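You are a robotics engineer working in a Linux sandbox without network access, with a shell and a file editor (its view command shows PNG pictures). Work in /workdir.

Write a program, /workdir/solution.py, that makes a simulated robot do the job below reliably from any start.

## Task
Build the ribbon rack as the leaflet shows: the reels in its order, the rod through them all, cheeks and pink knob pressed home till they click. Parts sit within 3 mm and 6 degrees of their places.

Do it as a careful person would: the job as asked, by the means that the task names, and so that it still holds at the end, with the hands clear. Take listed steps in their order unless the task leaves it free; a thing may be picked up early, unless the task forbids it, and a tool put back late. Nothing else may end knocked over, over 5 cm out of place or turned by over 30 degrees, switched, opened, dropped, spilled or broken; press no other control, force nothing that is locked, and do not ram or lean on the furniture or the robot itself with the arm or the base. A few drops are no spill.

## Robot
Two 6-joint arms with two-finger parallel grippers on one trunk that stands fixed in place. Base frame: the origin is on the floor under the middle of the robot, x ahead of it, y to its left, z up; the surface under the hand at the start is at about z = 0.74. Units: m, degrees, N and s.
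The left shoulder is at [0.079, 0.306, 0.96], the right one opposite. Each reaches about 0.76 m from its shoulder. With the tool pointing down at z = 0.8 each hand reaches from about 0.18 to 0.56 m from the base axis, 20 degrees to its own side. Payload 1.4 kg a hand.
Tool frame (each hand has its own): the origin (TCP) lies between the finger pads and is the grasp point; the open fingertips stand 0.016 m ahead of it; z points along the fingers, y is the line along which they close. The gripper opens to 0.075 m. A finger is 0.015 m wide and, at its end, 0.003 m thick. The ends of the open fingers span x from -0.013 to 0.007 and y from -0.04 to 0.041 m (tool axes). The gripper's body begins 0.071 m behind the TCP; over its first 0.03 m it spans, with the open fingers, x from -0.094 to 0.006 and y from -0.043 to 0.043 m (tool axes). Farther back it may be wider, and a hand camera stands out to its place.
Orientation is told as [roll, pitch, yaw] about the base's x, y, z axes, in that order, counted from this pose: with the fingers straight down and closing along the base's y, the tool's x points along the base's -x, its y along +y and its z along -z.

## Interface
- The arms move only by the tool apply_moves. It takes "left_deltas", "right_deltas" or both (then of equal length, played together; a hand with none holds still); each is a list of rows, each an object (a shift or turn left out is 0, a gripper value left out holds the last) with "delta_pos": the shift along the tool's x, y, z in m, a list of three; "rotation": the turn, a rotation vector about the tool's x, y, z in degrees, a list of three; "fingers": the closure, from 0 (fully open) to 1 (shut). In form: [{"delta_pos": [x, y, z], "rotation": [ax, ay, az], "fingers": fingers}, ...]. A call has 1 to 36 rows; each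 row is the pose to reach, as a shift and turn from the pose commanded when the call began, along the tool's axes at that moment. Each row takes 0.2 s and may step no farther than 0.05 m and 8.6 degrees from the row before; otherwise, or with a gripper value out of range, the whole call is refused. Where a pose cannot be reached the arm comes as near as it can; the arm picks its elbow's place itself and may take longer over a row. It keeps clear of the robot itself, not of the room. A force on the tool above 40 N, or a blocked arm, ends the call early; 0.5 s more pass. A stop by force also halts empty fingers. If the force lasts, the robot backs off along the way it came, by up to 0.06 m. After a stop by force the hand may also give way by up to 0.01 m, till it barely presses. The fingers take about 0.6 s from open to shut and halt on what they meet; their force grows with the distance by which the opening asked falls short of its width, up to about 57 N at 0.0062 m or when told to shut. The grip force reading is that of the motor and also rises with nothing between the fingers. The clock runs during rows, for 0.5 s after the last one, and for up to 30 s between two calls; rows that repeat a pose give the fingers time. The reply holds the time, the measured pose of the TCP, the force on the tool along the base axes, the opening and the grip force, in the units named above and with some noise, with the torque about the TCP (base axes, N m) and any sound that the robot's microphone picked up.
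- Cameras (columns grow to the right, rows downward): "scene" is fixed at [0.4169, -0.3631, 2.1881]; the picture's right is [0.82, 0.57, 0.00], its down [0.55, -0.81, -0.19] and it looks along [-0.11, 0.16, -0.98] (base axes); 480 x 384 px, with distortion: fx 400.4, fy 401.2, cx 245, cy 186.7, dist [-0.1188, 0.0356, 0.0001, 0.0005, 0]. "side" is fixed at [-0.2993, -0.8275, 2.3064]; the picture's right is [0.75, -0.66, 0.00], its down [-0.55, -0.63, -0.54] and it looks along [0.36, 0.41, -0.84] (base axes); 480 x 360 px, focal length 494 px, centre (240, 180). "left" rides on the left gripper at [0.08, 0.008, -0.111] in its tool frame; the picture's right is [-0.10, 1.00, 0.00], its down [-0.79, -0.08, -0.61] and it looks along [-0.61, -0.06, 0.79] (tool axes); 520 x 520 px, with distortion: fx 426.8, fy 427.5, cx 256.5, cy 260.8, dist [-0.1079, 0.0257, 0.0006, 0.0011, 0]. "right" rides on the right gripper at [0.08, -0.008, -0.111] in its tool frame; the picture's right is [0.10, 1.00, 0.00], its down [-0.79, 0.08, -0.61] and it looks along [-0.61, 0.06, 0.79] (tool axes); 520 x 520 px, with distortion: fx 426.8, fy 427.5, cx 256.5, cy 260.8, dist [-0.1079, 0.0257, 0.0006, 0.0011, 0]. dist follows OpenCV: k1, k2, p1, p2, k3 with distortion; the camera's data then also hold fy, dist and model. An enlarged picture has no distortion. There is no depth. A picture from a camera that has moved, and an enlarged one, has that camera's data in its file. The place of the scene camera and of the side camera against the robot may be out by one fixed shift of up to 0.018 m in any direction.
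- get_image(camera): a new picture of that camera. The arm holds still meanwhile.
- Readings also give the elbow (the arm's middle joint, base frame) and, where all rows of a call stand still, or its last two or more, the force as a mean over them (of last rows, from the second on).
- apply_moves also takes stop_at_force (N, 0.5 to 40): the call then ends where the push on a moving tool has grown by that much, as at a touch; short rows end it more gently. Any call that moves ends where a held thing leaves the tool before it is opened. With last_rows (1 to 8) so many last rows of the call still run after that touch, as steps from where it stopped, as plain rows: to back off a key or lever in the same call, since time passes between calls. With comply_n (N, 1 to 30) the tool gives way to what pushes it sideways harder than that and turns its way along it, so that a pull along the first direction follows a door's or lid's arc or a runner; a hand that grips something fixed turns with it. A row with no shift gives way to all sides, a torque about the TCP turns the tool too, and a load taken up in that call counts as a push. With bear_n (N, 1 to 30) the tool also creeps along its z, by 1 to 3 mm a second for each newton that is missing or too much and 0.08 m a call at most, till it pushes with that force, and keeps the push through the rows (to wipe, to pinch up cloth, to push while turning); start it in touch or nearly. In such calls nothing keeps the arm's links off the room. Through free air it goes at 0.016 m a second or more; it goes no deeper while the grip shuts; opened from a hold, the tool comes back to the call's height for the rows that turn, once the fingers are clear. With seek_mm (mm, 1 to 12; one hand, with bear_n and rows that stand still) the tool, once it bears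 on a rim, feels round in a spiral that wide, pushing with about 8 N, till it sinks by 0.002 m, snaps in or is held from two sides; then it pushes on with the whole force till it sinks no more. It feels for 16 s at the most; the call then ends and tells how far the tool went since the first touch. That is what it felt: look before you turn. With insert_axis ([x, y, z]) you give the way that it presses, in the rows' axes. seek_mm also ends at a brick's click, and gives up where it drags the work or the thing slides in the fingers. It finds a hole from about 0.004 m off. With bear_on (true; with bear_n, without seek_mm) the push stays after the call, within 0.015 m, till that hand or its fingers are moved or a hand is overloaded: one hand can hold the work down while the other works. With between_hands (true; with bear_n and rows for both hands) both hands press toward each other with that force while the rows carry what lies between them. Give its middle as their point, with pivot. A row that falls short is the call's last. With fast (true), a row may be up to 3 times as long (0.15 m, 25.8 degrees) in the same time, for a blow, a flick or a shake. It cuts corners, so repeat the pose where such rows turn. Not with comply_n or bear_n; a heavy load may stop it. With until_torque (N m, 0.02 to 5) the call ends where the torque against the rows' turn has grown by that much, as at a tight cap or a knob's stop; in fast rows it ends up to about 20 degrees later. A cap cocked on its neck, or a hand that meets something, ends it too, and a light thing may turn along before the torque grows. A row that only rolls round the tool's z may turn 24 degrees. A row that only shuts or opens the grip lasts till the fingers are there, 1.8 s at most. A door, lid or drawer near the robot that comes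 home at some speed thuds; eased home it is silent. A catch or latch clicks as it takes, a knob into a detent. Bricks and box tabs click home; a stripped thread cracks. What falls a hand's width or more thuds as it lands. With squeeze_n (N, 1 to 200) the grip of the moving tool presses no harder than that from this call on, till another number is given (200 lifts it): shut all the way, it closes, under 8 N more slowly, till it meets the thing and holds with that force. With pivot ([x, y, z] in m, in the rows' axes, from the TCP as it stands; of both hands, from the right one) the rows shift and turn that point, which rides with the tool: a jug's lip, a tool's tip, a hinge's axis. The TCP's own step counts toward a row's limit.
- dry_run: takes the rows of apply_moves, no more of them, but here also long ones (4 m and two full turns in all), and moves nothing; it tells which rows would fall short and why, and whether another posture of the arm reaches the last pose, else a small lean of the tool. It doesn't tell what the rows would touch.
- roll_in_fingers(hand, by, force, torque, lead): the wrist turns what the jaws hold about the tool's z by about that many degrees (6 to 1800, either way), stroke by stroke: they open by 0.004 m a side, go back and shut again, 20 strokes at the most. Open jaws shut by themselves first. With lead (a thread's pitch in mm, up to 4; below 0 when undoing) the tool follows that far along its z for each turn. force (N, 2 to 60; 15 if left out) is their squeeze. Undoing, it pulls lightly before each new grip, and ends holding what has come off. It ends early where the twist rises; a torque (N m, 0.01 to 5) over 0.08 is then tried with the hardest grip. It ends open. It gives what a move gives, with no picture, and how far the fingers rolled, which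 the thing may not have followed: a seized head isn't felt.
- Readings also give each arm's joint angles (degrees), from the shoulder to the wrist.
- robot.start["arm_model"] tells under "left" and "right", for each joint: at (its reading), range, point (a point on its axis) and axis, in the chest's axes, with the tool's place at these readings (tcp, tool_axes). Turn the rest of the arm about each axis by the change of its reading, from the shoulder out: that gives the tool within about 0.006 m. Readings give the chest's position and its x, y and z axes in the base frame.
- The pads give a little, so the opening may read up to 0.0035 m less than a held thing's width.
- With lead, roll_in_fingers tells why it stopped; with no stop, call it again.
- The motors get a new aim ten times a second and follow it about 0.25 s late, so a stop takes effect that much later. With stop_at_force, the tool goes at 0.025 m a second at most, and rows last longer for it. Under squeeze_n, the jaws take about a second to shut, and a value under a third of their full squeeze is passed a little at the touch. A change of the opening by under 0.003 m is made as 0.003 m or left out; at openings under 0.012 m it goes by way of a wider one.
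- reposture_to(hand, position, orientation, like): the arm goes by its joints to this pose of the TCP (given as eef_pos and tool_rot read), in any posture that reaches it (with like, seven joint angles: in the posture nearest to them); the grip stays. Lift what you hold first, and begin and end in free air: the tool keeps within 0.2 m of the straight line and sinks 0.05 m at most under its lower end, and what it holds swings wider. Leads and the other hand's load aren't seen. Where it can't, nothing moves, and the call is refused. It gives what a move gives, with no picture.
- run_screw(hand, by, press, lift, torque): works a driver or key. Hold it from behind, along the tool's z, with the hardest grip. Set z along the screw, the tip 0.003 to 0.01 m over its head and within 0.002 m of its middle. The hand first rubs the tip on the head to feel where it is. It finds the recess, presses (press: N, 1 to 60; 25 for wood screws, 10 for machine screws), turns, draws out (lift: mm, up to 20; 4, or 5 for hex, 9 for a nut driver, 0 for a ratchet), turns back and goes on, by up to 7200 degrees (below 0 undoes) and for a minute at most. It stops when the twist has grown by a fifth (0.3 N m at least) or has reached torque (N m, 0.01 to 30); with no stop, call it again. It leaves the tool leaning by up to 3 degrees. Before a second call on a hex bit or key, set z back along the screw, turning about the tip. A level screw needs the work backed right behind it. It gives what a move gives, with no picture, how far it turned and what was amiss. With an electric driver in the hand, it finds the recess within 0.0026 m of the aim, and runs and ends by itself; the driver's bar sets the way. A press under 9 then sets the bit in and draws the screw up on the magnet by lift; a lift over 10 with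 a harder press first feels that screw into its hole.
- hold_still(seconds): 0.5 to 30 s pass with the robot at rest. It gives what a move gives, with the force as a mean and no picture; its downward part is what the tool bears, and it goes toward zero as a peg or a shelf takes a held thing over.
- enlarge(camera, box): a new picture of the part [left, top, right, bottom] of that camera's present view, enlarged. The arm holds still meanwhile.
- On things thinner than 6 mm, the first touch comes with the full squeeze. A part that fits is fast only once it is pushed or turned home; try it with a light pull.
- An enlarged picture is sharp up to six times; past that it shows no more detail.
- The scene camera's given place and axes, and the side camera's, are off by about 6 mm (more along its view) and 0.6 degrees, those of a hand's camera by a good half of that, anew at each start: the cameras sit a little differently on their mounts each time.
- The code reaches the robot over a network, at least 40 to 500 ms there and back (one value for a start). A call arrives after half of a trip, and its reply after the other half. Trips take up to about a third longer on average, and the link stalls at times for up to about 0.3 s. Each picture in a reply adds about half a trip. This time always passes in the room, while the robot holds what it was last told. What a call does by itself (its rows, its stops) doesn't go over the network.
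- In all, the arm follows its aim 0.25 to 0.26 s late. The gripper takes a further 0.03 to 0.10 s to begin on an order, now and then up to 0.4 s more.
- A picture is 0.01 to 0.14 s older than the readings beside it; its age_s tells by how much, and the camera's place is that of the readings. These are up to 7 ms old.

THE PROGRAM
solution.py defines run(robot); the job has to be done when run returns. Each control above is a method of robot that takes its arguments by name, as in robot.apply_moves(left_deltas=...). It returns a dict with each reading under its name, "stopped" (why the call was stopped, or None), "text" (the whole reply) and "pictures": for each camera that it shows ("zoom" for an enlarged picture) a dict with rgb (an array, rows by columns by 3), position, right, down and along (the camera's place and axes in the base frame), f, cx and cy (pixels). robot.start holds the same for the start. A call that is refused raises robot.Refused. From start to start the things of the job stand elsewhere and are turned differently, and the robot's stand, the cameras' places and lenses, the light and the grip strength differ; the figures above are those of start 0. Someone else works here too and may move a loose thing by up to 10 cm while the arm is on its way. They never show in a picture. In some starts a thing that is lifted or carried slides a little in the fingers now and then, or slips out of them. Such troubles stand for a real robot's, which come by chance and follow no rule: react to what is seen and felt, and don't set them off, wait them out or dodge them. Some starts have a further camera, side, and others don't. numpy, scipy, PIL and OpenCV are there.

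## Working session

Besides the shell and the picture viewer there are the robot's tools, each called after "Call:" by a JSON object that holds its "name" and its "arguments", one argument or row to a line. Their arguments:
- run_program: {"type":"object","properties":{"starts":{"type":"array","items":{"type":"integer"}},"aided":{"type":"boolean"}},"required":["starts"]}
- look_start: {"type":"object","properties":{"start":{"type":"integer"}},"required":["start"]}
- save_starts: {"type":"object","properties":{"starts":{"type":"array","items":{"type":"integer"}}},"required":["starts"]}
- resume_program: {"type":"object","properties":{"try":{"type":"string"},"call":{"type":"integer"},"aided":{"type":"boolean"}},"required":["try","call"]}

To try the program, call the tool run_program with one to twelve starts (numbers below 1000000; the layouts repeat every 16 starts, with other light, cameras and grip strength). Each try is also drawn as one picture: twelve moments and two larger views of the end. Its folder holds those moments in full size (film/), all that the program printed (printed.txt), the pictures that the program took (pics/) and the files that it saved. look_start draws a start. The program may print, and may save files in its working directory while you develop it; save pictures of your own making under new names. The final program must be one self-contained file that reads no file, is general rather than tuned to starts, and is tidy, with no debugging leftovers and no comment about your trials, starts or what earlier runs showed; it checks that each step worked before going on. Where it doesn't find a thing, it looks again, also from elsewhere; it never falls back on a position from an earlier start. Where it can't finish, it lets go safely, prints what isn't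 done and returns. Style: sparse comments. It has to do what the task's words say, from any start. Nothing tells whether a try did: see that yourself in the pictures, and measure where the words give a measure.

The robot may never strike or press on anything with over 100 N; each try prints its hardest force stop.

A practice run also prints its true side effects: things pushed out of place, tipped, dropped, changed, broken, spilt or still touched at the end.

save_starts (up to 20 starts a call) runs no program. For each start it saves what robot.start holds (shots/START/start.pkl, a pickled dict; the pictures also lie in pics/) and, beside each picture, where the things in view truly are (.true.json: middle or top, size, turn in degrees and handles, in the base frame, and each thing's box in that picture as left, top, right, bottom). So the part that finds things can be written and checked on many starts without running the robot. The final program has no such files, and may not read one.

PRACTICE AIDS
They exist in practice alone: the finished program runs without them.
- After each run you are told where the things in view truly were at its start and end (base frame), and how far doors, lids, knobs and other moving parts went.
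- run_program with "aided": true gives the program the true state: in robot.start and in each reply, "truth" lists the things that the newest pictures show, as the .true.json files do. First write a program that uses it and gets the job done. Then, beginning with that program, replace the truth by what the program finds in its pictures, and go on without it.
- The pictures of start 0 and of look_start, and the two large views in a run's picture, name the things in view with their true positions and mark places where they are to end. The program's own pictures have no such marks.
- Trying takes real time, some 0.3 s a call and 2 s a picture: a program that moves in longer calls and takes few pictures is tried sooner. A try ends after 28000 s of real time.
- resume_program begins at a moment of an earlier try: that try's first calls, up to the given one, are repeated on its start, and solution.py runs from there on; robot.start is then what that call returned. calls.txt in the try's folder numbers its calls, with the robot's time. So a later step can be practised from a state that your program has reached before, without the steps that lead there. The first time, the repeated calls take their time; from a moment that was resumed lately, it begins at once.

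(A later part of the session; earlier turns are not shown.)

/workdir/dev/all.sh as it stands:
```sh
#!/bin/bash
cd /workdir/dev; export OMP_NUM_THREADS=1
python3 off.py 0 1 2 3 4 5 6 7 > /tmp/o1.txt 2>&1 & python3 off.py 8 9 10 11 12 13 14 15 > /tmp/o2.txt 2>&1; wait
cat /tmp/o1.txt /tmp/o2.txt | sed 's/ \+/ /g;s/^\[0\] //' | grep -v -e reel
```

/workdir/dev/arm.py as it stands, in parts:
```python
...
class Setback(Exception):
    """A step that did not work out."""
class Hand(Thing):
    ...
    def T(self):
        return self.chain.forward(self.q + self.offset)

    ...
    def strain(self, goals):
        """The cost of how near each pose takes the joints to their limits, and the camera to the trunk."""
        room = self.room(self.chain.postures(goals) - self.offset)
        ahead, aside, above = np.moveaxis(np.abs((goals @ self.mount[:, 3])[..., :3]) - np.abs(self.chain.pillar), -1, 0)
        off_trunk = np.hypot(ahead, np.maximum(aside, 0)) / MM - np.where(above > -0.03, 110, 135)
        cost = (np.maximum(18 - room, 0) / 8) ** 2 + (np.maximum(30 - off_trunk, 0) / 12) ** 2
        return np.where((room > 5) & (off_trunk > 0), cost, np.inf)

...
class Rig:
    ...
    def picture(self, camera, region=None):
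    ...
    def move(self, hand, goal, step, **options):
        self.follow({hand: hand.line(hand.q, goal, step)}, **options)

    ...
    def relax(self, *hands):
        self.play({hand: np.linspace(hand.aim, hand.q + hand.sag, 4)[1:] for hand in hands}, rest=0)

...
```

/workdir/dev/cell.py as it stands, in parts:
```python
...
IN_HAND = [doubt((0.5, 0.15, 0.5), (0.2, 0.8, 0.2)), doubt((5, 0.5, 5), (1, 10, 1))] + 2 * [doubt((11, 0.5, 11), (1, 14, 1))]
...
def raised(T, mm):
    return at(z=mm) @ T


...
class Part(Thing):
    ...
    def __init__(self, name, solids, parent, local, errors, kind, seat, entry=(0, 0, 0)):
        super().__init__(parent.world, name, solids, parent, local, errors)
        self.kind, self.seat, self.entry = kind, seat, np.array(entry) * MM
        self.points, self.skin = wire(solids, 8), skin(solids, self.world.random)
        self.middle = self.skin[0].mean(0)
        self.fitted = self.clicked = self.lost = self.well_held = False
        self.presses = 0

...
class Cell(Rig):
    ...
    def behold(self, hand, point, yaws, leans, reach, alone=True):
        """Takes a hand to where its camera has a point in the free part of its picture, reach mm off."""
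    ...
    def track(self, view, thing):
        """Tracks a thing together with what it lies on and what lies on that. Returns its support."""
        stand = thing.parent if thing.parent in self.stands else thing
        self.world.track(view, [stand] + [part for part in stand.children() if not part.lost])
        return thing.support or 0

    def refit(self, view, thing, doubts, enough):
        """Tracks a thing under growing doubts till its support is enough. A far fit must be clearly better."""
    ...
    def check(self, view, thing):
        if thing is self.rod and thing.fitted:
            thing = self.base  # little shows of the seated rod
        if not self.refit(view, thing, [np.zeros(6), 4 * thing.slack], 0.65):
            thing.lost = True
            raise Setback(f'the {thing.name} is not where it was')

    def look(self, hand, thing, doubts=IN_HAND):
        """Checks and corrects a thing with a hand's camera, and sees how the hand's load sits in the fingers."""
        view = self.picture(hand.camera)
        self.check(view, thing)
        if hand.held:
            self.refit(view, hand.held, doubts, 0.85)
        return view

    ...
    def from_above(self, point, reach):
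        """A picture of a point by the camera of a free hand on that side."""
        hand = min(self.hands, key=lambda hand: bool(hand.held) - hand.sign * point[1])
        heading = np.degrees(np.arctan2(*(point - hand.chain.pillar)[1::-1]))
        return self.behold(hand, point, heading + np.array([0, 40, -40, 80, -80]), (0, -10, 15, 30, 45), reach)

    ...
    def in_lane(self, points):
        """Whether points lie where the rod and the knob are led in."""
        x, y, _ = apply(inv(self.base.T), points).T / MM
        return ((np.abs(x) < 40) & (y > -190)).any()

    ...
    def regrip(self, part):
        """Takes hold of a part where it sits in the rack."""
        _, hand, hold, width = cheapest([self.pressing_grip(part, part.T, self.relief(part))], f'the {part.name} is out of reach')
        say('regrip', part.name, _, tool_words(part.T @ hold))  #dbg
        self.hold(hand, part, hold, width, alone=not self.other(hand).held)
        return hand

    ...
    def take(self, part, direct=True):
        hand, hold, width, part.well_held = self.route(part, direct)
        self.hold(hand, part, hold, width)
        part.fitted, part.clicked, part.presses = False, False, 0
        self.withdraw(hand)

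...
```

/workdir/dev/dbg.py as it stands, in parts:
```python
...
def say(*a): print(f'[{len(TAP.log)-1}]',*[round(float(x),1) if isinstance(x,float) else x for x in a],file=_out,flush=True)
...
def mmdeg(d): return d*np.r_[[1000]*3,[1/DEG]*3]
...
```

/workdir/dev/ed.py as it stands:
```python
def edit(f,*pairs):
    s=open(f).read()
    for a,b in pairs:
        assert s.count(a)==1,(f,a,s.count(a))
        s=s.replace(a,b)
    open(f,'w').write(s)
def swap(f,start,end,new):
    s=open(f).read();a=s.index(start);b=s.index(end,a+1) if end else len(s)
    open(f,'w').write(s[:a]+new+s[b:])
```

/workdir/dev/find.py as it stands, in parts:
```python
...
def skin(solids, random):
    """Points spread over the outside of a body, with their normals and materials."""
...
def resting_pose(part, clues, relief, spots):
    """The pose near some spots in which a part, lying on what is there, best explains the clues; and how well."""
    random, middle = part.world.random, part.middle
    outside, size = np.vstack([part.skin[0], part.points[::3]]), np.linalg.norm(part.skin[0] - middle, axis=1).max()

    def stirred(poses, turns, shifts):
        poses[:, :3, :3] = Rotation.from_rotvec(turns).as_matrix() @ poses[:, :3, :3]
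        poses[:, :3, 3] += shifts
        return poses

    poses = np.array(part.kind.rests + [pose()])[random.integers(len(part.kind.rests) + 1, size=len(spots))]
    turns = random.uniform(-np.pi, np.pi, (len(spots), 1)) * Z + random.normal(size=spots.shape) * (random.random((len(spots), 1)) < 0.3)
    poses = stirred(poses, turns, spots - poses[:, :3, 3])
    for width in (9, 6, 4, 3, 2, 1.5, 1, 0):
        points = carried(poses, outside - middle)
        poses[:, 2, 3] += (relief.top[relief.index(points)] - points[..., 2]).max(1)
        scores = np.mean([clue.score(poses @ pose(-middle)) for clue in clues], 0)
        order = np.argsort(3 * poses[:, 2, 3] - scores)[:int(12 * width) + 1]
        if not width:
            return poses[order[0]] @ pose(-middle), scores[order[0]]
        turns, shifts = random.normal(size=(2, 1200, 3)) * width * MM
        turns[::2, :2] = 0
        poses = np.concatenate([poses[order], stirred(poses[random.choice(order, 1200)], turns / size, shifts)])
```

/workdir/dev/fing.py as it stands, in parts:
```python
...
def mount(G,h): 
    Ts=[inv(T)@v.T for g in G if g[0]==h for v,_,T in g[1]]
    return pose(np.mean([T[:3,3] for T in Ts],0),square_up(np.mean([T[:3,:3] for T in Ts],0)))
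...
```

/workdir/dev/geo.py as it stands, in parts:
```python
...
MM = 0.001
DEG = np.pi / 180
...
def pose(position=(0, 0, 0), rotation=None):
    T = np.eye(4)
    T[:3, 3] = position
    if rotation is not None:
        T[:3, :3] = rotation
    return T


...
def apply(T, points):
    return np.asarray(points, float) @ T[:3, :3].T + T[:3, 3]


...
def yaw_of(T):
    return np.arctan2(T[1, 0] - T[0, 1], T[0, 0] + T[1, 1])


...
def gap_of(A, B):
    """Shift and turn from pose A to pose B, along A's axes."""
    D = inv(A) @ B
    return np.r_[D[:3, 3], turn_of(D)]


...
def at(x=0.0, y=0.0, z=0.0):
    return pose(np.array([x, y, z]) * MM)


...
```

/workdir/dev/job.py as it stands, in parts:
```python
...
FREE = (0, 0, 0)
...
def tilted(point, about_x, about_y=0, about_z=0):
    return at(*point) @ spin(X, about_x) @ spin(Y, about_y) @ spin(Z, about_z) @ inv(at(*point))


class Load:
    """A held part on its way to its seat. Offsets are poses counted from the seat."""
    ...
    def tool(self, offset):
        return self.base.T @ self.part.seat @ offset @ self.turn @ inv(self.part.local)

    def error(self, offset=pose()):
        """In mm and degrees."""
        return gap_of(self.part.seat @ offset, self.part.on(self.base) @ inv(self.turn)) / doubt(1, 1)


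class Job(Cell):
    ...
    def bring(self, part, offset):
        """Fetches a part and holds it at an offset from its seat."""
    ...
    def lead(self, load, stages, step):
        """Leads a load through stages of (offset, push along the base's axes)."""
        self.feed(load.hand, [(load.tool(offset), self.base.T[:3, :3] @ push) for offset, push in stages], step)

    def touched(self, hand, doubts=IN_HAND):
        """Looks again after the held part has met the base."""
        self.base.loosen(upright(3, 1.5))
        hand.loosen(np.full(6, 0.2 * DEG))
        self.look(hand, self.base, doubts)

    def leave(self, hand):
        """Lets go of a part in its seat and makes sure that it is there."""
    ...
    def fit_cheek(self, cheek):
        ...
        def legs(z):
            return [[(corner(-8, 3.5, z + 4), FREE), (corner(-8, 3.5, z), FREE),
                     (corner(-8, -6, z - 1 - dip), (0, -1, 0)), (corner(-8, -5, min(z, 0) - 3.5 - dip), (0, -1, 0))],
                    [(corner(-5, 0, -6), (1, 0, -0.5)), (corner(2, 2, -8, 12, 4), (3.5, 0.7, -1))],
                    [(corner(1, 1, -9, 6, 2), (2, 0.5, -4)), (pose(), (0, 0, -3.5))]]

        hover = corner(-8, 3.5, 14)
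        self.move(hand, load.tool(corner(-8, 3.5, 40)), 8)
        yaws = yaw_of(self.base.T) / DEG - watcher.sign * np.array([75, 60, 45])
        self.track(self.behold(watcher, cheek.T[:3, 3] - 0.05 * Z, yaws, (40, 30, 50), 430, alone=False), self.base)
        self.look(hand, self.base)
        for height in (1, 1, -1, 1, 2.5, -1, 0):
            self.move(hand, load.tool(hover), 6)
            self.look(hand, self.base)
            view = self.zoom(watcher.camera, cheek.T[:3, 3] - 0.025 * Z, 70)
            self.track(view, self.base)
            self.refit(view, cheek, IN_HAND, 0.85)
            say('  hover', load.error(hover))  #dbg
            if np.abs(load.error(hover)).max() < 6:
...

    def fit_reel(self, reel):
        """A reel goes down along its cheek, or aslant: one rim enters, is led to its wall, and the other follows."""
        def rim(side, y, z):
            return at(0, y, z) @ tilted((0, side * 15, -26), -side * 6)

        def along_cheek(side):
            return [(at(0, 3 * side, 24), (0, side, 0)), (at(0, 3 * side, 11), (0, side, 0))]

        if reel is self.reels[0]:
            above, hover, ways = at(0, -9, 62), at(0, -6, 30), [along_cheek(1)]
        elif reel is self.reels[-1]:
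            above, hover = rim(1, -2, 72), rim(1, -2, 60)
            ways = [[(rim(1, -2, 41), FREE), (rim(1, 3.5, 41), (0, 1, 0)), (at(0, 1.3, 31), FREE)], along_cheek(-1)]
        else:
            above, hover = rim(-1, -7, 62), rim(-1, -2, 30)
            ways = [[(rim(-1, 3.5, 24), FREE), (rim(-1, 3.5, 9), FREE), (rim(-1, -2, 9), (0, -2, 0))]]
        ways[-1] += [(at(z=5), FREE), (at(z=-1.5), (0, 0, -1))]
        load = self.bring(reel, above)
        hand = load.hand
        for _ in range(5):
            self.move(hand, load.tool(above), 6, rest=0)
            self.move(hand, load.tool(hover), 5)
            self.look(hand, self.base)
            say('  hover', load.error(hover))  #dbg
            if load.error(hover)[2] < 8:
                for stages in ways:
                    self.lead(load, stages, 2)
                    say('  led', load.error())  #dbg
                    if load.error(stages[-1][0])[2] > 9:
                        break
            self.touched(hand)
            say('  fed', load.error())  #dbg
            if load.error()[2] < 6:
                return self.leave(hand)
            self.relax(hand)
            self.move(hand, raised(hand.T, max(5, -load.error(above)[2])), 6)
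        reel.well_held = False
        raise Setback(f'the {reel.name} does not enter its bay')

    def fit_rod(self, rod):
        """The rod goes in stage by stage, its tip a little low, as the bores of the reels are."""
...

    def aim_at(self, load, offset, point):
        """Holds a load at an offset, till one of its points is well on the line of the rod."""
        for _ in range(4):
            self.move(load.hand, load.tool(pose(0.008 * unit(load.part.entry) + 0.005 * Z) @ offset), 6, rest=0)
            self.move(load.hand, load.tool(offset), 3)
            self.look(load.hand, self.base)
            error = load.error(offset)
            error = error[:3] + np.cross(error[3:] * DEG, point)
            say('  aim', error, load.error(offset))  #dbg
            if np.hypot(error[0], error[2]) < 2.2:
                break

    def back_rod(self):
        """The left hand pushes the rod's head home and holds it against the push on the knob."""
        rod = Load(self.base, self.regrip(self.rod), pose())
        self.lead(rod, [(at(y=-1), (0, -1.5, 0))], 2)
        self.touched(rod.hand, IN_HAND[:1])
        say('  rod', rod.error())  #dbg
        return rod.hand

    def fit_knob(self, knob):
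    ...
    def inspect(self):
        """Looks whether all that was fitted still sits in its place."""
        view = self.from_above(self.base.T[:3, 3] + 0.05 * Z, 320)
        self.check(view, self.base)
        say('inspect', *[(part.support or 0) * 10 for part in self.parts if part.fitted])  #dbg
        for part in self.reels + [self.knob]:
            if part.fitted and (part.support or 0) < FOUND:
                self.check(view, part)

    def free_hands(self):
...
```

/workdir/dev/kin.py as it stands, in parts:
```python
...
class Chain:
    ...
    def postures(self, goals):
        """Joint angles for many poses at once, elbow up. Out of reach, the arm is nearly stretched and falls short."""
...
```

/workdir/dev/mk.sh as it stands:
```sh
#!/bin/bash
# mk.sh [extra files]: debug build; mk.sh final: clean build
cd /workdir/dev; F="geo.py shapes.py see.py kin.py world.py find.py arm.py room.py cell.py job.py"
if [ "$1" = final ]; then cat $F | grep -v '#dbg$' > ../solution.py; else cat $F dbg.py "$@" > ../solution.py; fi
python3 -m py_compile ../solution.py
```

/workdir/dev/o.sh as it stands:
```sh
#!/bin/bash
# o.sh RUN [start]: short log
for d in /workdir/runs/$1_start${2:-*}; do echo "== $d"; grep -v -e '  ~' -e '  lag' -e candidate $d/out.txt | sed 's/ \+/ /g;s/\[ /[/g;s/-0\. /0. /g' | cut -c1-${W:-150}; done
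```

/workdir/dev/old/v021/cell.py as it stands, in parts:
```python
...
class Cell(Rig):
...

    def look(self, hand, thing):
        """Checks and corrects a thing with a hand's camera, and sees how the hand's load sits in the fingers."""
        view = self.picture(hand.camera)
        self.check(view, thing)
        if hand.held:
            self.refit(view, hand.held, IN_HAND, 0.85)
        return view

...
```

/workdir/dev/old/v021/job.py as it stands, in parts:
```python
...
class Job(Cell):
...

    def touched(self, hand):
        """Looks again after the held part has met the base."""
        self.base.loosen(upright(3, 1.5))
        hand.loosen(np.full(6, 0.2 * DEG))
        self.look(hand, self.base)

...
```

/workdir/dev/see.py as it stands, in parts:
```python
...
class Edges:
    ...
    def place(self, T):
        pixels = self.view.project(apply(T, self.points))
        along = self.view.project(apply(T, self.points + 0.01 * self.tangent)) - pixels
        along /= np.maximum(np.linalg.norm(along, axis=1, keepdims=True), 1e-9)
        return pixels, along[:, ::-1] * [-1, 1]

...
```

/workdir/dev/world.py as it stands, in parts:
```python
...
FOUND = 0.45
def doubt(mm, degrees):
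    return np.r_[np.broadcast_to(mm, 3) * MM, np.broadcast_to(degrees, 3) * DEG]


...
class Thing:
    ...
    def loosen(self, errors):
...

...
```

```bash
cd /workdir/dev; for s in 18 19 22 24 25 27 29; do echo "-- $s"; W=150 ./o.sh 029 $s | sed -n '/route rod/,$p' | grep -e ' fed ' -e ' aim ' -e SETBACK -e ' rod ' | grep -v -e route -e grasped| head -14; done
```

```text
-- 18
[216] lay rod 11.2 [497.9 192.8 748.3] [-0.9 9.9 0.3] yaw 95 lean 2 slope -0
[224] laid rod [0.8 -1.6 0.1 0.1 0. -0.5]
[227] SETBACK the rod is not where it was
[240] seek rod [600. 120.] 85 [517.2 -4.1 756. ] [0.6 -10. 0.7]
[246] SETBACK the rod is not where it was
[259] seek rod [600. 120.] 86 [501. 201.5 749.3] [-0.8 10. -0.4]
[265] SETBACK the rod is not where it was
[278] seek rod [600. 120.] 87 [500.8 202.2 749.2] [-0.9 10. 0. ]
[282] seek rod [360. 120.] 79 [520.1 -7.6 749.4] [0.9 -10. 0.3]
[286] seek rod [600. -120.] 47 [517.5 -8.2 749.4] [0.4 -10. 0.3]
[292] SETBACK the rod is not where it was
[305] seek rod [600. 120.] 80 [519.3 -6.9 749.6] [0.8 -10. 0.4]
[309] seek rod [360. 120.] 98 [515.6 -4.2 760.5] [0.7 -9.9 0.9]
[313] seek rod [600. -120.] 38 [515.8 -8.8 749.6] [-0.2 -10. 0.4]
-- 19
[205] aim [0. 2. -3.] [-2.7 2. -1.8 0.3 0.2 0.7]
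[208] aim [1.2 1.9 2.6] [-0.2 1.9 2.1 -0.1 -0.7 0.4]
[211] aim [-0.9 1.3 -0.5] [-2.2 1.3 0.6 0.3 -0.3 0.3]
[213] fed 180 [-1.4 182.5 1. -0.2 0.2 0.3] base [-0.5 -1.1 0. ]
[215] fed 145 [-1.8 150.7 2. 0.6 0.7 0.7] base [-1.3 -3.2 0. ]
[217] fed 110 [-0.2 111.2 2.8 0.9 0.1 0. ] base [-0.4 1.4 0.3]
[219] fed 75 [-0.2 77.4 2.4 1.3 0.2 0.1] base [0.3 1.1 0.2]
[221] fed 42 [-0.3 44.6 1.1 0.8 0.1 0.2] base [-0.3 -0.7 0.1]
[223] fed 0 [-0.5 22.1 0.7 3.5 -0.3 1. ] base [-0.2 0.6 0. ]
[225] fed 0 [-0.5 21. 0.5 3.4 0. 1. ] base [-0.3 0.2 0. ]
[227] fed 0 [-0.5 17.7 0.5 3.4 0. 1. ] base [0.2 0.1 0. ]
[229] fed 0 [-0.6 16.2 0.3 2.8 0.2 1.1] base [-0.3 0.3 -0.1]
[231] fed 0 [-0.6 15.6 0.3 2.4 0.3 1. ] base [0.5 -0.1 0. ]
[233] fed 0 [0.1 10.9 0.4 2.4 0.1 0.8] base [0. -0.2 0. ]
-- 22
[206] lay rod 10.4 [475.3 181. 751.2] [0.4 10. 0.3] yaw 88 lean 2 slope -0
[214] laid rod [3.8 -1.4 0. 0.1 0. -0.6]
[219] SETBACK the rod is not where it was
[232] seek rod [360. 120.] 95 [483.5 178.9 751.5] [0.5 10. 0.1]
[236] seek rod [600. 120.] 100 [475.8 -13.9 751.8] [-0.3 -10. 0.4]
[240] seek rod [360. -120.] 78 [474.5 -22.5 751.7] [-0.4 -10. 0.3]
[244] seek rod [600. -120.] 58 [476.5 -21.5 751.8] [0. -10. 0.3]
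[248] seek rod [360. 360.] 17 [485.1 193.6 752.3] [0.5 10. 0.4]
[252] seek rod [600. 360.] 42 [475. 189.8 752.2] [-0.6 9.9 -1.1]
[256] seek rod [360. -360.] 41 [543.7 -426.7 753.8] [-0.3 -10. -0.1]
[260] seek rod [600. -360.] 0 [539.8 -426. 758.2] [-0.4 -10. 0.2]
[261] seek rod [360. 600.] 0 [34.9 713.3 751.7] [-10. 0.2 0.3]
[262] seek rod [600. 600.] 2 [570.7 187.2 751.8] [9.9 -1. 0.4]
[263] seek rod [360. -600.] -6 [308.1 -301.9 935.8] [2.3 3.7 9. ]
-- 24
[204] aim [0.4 1.9 1.9] [-0.5 1.9 2.7 0.2 -0.4 0.2]
[206] fed 180 [-4.6 176.5 1.3 0. 0.3 1.2] base [-0.7 4.4 -0.7]
[208] fed 145 [1.1 147.8 -1.1 0.2 0.5 -0.3] base [-0.7 0.3 0.8]
[210] fed 110 [-1.9 117.3 3.2 1. -0.3 0.6] base [-0.1 -2.7 -0.5]
[212] fed 75 [0.6 77.6 2.6 0.9 -0.3 -0.4] base [0.3 -0.1 0.4]
[214] fed 42 [0.3 42.7 1.4 0.4 -0.3 -0.2] base [0.5 -0.3 0. ]
[216] fed 0 [-0.2 17. 0.6 2.6 -0.3 0.3] base [-0.6 0. 0.1]
[218] fed 0 [-0.2 9.4 0.9 0.3 -0.6 0.2] base [0. 0.3 0. ]
[220] fed 0 [-0.3 3.4 1. 0.2 0.1 0.3] base [-0.5 0.6 0. ]
[248] regrip rod 1.1 yaw -98 lean 45 slope -0
[256] rod [-0.2 2.8 0.5 -0.1 0.2 0.1]
[259] aim [2.6 -4.9 1.9] [2.5 -4.9 1.9 -0.1 -0.4 -0.6]
[262] aim [1.8 -2.8 1.3] [1.8 -2.8 1.3 -0.1 0.1 -0.3]
[265] aim [-1.4 -3.6 -1.9] [-1.6 -3.6 -1.9 0. 0.5 -0.5]
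-- 25
[210] aim [-1.8 0.2 0.3] [-2.1 0.2 1. 0.2 -0.1 0.1]
[212] fed 180 [-0.5 180.7 3.6 0.7 -0.5 -0.1] base [0.6 -0.1 0. ]
[214] fed 145 [-1.1 149.2 3.5 0.9 0.3 0.3] base [-0.7 -1.9 -0.1]
[216] fed 110 [0.2 110.1 3.4 1.2 -0.4 -0.3] base [0.3 -0.1 0.2]
[218] fed 75 [-0.1 74.7 2.5 1. -0.4 -0.1] base [0.1 0.1 0. ]
[220] fed 42 [-0.2 43.4 1.1 0.6 -0.3 0. ] base [0.1 0.9 0. ]
[222] fed 0 [-0.3 16.9 0. 1.1 0.4 0.8] base [-0.1 0.5 -0.1]
[224] fed 0 [0. 5.6 0. 0.4 0.4 0.4] base [0. 0.3 -0.1]
[252] regrip rod 3.9 yaw -81 lean 42 slope -20
[260] rod [0.2 2.5 0.1 -0.3 0. 0. ]
[263] aim [1.2 -1.9 0.5] [1.2 -1.9 0.5 0.1 -0.5 -0.3]
[265] fed [-0.2 -1. -0.8 0.7 0.1 -0.7] [0.9 2.7 -0.5 -0.2 0.1 0. ]
-- 27
[190] aim [0.9 1.9 2. ] [0.3 1.9 1.6 -0.1 -0.6 0.1]
[192] fed 180 [-3.5 175.1 1.2 -0.1 0. 0.9] base [-0.5 4.7 -0.6]
[194] fed 145 [-2. 153.3 2.4 0.1 0.5 0.5] base [-0.4 -7.5 -0.2]
[196] fed 110 [1. 108.9 1.8 0.4 -0.1 -0.5] base [0.4 2.4 0.5]
[198] fed 75 [-0.2 74.9 1.9 0.6 0.3 -0.1] base [0. 0.8 0.4]
[200] fed 42 [-0.6 46.5 0.5 0.2 -0.1 0.4] base [0.4 0.1 0. ]
[202] fed 0 [-0.4 22.5 -0.4 4.1 -0.3 0.6] base [-0.4 0.3 0.1]
[204] fed 0 [-0.1 6.8 0.3 0.4 -0.5 0.2] base [0.2 0.4 0. ]
[232] regrip rod 0.7 yaw -83 lean 40 slope -0
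[240] rod [-0.1 2.3 0.7 0.1 -0.5 -0.4]
[243] aim [1.9 -3.1 3.1] [1.8 -3.1 3. 0.6 0. -0.6]
[246] aim [0.1 -3.4 1.5] [0. -3.4 1.5 0.1 0. -0.6]
[248] fed [0.1 -1.3 0.9 -0.3 -0.5 -0.2] [0.6 1.8 0.9 0.4 -0.3 -0.1]
-- 29
[201] lay rod 9.4 [231.1 308.7 750.2] [-2.1 9.8 0.3] yaw 102 lean 2 slope -0
[203] SETBACK a pose was out of reach
[213] lay rod 13.4 [306.5 162.1 750.2] [4. 9.2 0.3] yaw 67 lean 2 slope -0
[221] laid rod [0. -1.8 0.1 0. 0. -0.5]
[234] aim [0.3 0.6 -0.2] [0.8 0.6 0.5 0.2 0. -0.1]
[236] fed 180 [-0.3 170.9 1.4 0. 0. 0.1] base [-0.1 6.4 -0.2]
[238] SETBACK the base is not where it was
[254] aim [0.8 2.3 1.6] [0.3 2.3 2.1 0.1 -0.1 0.1]
[256] fed 180 [-1.2 170.7 0.3 -0.5 0.5 0.3] base [0.1 7. -0.2]
[258] fed 145 [0.5 155.8 2.6 -0.2 0.1 0. ] base [0.7 -10.7 0. ]
[260] fed 110 [-1.2 109. 0.9 0.1 0.1 0.5] base [0.1 7.2 -0.2]
[262] fed 75 [0. 90.2 -0.8 1.1 0. 0.1] base [0.4 -1. 0.3]
[266] fed 75 [0.8 87.5 -1. -0.1 0.2 -0.3] base [0.2 -0.4 0.5]
[268] fed 42 [-0.3 50.6 0.4 0.6 -0.1 0.5] base [1.1 -0.3 -0.4]
```

```bash
cd /workdir/dev; W=400 ./o.sh 029 29 | grep -e '^\[20[0-5]\]'; grep -h "robot's body\|out of reach" /workdir/runs/02[5-9]*/out.txt | cut -c1-330 | head -12; W=150 ./o.sh 029 | grep -A8 'grasped .* reel' | grep hover | awk '{print}' | head -50 | cut -d' ' -f3- | tr -d '[]' | awk '{x+=$1;y+=$2;z+=$3;xx+=$1*$1;yy+=$2*$2;zz+=$3*$3;n++}END{print n,x/n,y/n,z/n,sqrt(xx/n),sqrt(yy/n),sqrt(zz/n)}'
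```

```text
[200] grasped rod 22.4 [-1.5 -0.5 -0.7 0.3 0.1 -0.2]
[201] lay rod 9.4 [231.1 308.7 750.2] [-2.1 9.8 0.3] yaw 102 lean 2 slope -0
[202] ! ["left hand out of reach, approached as far as the arm can: row 13 (row 13: the arm would meet the robot's body; short by 0.006 m and 0.0 degrees)"]
[203] SETBACK a pose was out of reach
[252]   ! ["left hand out of reach, approached as far as the arm can: row 5 (row 5: the arm would meet the robot's body; short by 0.007 m and 2.0 degrees)"]
[253] SETBACK a pose was out of reach
[202]   ! ["left hand out of reach, approached as far as the arm can: row 13 (row 13: the arm would meet the robot's body; short by 0.006 m and 0.0 degrees)"]
[203] SETBACK a pose was out of reach
50 0.65 -1.266 0.734 1.66943 2.1104 1.19004
```

```bash
cd /workdir/dev; cat ed.py; python3 - <<'E'
from ed import *
edit('arm.py',
('''        """The cost of how near each pose takes the joints to their limits, and the camera to the trunk."""
        room = self.room(self.chain.postures(goals) - self.offset)
        ahead, aside, above = np.moveaxis(np.abs((goals @ self.mount[:, 3])[..., :3]) - np.abs(self.chain.pillar), -1, 0)
        off_trunk = np.hypot(ahead, np.maximum(aside, 0)) / MM - np.where(above > -0.03, 110, 135)
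''','''        """The cost of how near each pose takes the joints to their limits, and the camera and the fingers to the trunk."""
        room = self.room(self.chain.postures(goals) - self.offset)
        points = np.stack([goals @ self.mount[:, 3], goals[..., 3]], -2)[..., :3]
        ahead, aside, above = np.moveaxis(np.abs(points) - np.abs(self.chain.pillar), -1, 0)
        off_trunk = (np.hypot(ahead, np.maximum(aside, 0)) / MM - np.where(above > -0.03, 110, (135, 180))).min(-1)
'''))
edit('find.py',
('''        turns[::2, :2] = 0
''','''        turns[::2, :2] = 0
        turns[::6] = Z * np.pi * size
'''))
edit('cell.py',
('''        self.middle = self.skin[0].mean(0)
''','''        self.middle = (self.points.min(0) + self.points.max(0)) / 2
'''))
swap('job.py','    def fit_reel(','    def aim_at(','''    def fit_reel(self, reel):
        """A reel goes down along its cheek, or aslant: one rim enters, is led to its wall, and the other follows."""
        def rim(side, y, z, tilt=10):
            return at(0, y, z) @ tilted((0, side * 15, -26), -side * tilt)

        def legs(z):
            down = [(at(z=5), FREE), (at(z=-1.5), (0, 0, -1))]
            left, right = ([(at(0, 3 * side, height), (0, side, 0)) for height in (24, 11)] + down for side in (1, -1))
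            if reel is self.reels[0]:
                return [left]
            if reel is self.reels[-1]:
                return [[(rim(1, -2, 48 + z), FREE), (rim(1, 5, 47.5 + z), (0, 1, 0)), (rim(1, 3.5, 41, 5), (0, 0.5, 0)),
                         (at(0, 1.3, 31), FREE)], right]
            return [[(rim(-1, 3.5, 24), FREE), (rim(-1, 3.5, 13.5 + z), FREE), (rim(-1, -3, 13 + z), (0, -1, 0)),
                     (rim(-1, -1.5, 9, 4), (0, -1, 0))] + down]

        above, hover = {self.reels[0]: (at(0, -9, 62), at(0, -6, 30)),
                        self.reels[-1]: (rim(1, -2, 72), rim(1, -2, 60))}.get(reel, (rim(-1, -7, 62), rim(-1, -2, 30)))
        load = self.bring(reel, above)
        hand = load.hand
        for height in (0, -2, 0, 1.5, -4, 0, -2):
            self.move(hand, load.tool(above), 6, rest=0)
            self.move(hand, load.tool(hover), 5)
            self.look(hand, self.base)
            say('  hover', load.error(hover))  #dbg
            if load.error(hover)[2] < 8:
                for stages in legs(height):
                    self.lead(load, stages, 2)
                    say('  led', load.error())  #dbg
                    if load.error(stages[-1][0])[2] > 9:
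                        break
            self.touched(hand)
            say('  fed', load.error())  #dbg
            if load.error()[2] < 6:
                return self.leave(hand)
            self.relax(hand)
            self.move(hand, raised(hand.T, max(5, -load.error(above)[2])), 6)
        reel.well_held = False
        raise Setback(f'the {reel.name} does not enter its bay')

    def fit_rod(self, rod):
        """The rod goes in stage by stage, its tip a little low, as the bores of the reels are."""
        if not any(hand.held for hand in self.hands):
            self.inspect()
            if self.in_lane(apply(self.knob.T, self.knob.points)):
                self.take(self.knob, direct=False)
        load, out = self.bring(rod, at(0, 232, 12)), 222
        self.post(self.right, apply(self.base.T, (0, 0.12, 0.05)), (45, 60, 30, 75), (20, 10, 30))
        for goal, dip in ((180, 0.5), (145, 1), (110, 1), (75, 1), (42, 0.5), (12, 0)):
            # A tip that sticks is tried all round. Once it is in the far cheek, the rod only needs pushing.
            for lift, swing in [(0, 0), (1, 0), (0, 1), (0, -1), (-1, 0)] * 2:
                if out > 200:
                    self.aim_at(load, at(0, 219, 0), (0, -216.5, 0))
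                slant = tilted((0, -15.5, 0), dip - lift, 0, swing)
                out = self.push_rod(load, [(slant @ at(y=y), (0, -0.5, 0)) for y in ((out + goal) / 2, goal)])
                if out < goal + 15 - 4 * (goal < 20):
                    break
                out += 14
                self.move(load.hand, load.tool(at(y=out)), 4)
                self.watch_rod(load)
            else:
                rod.well_held = False
                raise Setback('the rod does not go through')
        self.seat_rod(load, 0)
        self.leave(load.hand)

    def watch_rod(self, rod):
        """The left camera looks along the rod and sees little of the base, so the right one looks first."""
        found = False
        for hand in (self.right, self.left):
            view = self.picture(hand.camera)
            found |= self.refit(view, self.base, [np.zeros(6)] + [4 * self.base.slack] * (not found), 0.65)
            self.refit(view, self.rod, [doubt((0.4, 0.15, 0.4), (0.2, 1, 0.2))], 0)
        if not found:
            raise Setback('the base is not where it was')

    def push_rod(self, rod, stages):
        """Returns by how many mm the rod still stands out."""
        before = self.base.T  #dbg
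        self.lead(rod, stages, 4)
        self.base.loosen(doubt((3, 10, 0), (0, 0, 1.5)))
        rod.hand.loosen(np.full(6, 0.2 * DEG))
        self.watch_rod(rod)
        say('  fed', stages[-1][0][1, 3] * 1000, rod.error(), 'base', mmdeg(gap_of(before, self.base.T))[[0, 1, 5]], 'hand', self.rod.local[:3, 3] * 1000, self.rod.local[:3, 1] * 57)  #dbg
        return rod.error()[1]

    def seat_rod(self, rod, depth):
        for push in (1.5, 2.5, 2.5):
            if self.push_rod(rod, [(at(y=-depth), (0, -push, 0))]) < 6:
                break

''')
edit('job.py',
('''        rod = Load(self.base, self.regrip(self.rod), pose())
        self.lead(rod, [(at(y=-1), (0, -1.5, 0))], 2)
        self.touched(rod.hand, IN_HAND[:1])
        say('  rod', rod.error())  #dbg
        return rod.hand
''','''        rod = Load(self.base, self.regrip(self.rod), pose())
        self.seat_rod(rod, 1)
        return rod.hand
'''),
('''        yaws = yaw_of(self.base.T) / DEG - watcher.sign * np.array([75, 60, 45])
        self.track(self.behold(watcher, cheek.T[:3, 3] - 0.05 * Z, yaws, (40, 30, 50), 430, alone=False), self.base)
''','''        self.post(watcher, cheek.T[:3, 3] - 0.05 * Z, (75, 60, 45), (40, 30, 50))
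'''),
('''    def touched(self''','''    def post(self, watcher, point, yaws, leans):
        """Sets the hand that has nothing to do where it can watch a point from the side."""
        yaws = yaw_of(self.base.T) / DEG - watcher.sign * np.array(yaws)
        self.track(self.behold(watcher, point, yaws, leans, 430, alone=False), self.base)

    def touched(self'''),
('''        """Looks whether all that was fitted still sits in its place."""
        view = self.from_above(self.base.T[:3, 3] + 0.05 * Z, 320)
        self.check(view, self.base)
''','''        """Looks whether all that was fitted still sits in its place, and closely at what does not show."""
        self.check(self.from_above(self.base.T[:3, 3] + 0.05 * Z, 320), self.base)
'''),
('''        for part in self.reels + [self.knob]:
            if part.fitted and (part.support or 0) < FOUND:
                self.check(view, part)
''','''        for part in [part for part in self.reels + [self.knob] if part.fitted and (part.support or 0) < FOUND]:
            self.check(self.from_above(part.T[:3, 3], 260), part)
'''))
E
grep -n "touched\|IN_HAND" job.py cell.py
```

```text
def edit(f,*pairs):
    s=open(f).read()
    for a,b in pairs:
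        assert s.count(a)==1,(f,a,s.count(a))
        s=s.replace(a,b)
    open(f,'w').write(s)
def swap(f,start,end,new):
    s=open(f).read();a=s.index(start);b=s.index(end,a+1) if end else len(s)
    open(f,'w').write(s[:a]+new+s[b:])
job.py:113:    def touched(self, hand, doubts=IN_HAND):
job.py:192:            self.refit(view, cheek, IN_HAND, 0.85)
job.py:199:                self.touched(hand)
job.py:238:            self.touched(hand)
cell.py:8:IN_HAND = [doubt((0.5, 0.15, 0.5), (0.2, 0.8, 0.2)), doubt((5, 0.5, 5), (1, 10, 1))] + 2 * [doubt((11, 0.5, 11), (1, 14, 1))]
cell.py:163:    def look(self, hand, thing, doubts=IN_HAND):
cell.py:439:        self.refit(view, part, IN_HAND, 0.85)
```

```bash
cd /workdir/dev; python3 - <<'E'
from ed import *
edit('job.py',
('(42, 0.5), (12, 0)):','(42, 0.5), (8, 0)):'),
('if out < goal + 15 - 4 * (goal < 20):','if out < goal + 15:'),
('''            # A tip that sticks is tried all round. Once it is in the far cheek, the rod only needs pushing.
''','''            # A tip that sticks is tried all round.
'''),
('def touched(self, hand, doubts=IN_HAND):','def touched(self, hand):'),
('self.look(hand, self.base, doubts)','self.look(hand, self.base)'),
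('''        self.seat_rod(load, 0)
''','''        self.seat_rod(load)
'''),
('self.seat_rod(rod, 1)','self.seat_rod(rod)'),
('def seat_rod(self, rod, depth):','def seat_rod(self, rod):'),
('[(at(y=-depth), (0, -push, 0))]','[(at(y=-1), (0, -push, 0))]'))
edit('cell.py',
('def look(self, hand, thing, doubts=IN_HAND):','def look(self, hand, thing):'),
('self.refit(view, hand.held, doubts, 0.85)','self.refit(view, hand.held, IN_HAND, 0.85)'))
E
./mk.sh; cp /tmp/o1.txt /tmp/o1_old.txt; cp /tmp/o2.txt /tmp/o2_old.txt; time ./all.sh > /tmp/all_new.txt; cat /tmp/o1_old.txt /tmp/o2_old.txt | sed 's/ \+/ /g;s/^\[0\] //' | grep -v -e reel > /tmp/all_old.txt; diff <(grep -v '^[0-9]' /tmp/all_old.txt) <(grep -v '^[0-9]' /tmp/all_new.txt) | head -60; grep -h reel /tmp/o1.txt /tmp/o2.txt | awk '$6>6' | head
```

```text
97c97
< route rod inf 14.3 left yaw 103 lean -0 slope 0 24 False
---
> route rod inf 14.2 left yaw 103 lean -0 slope 0 24 False
[0] route red reel 7.6 7.6 right yaw 91 lean 10 slope -10 51 True
real	3m43.190s
user	7m4.289s
sys	0m11.649s
```

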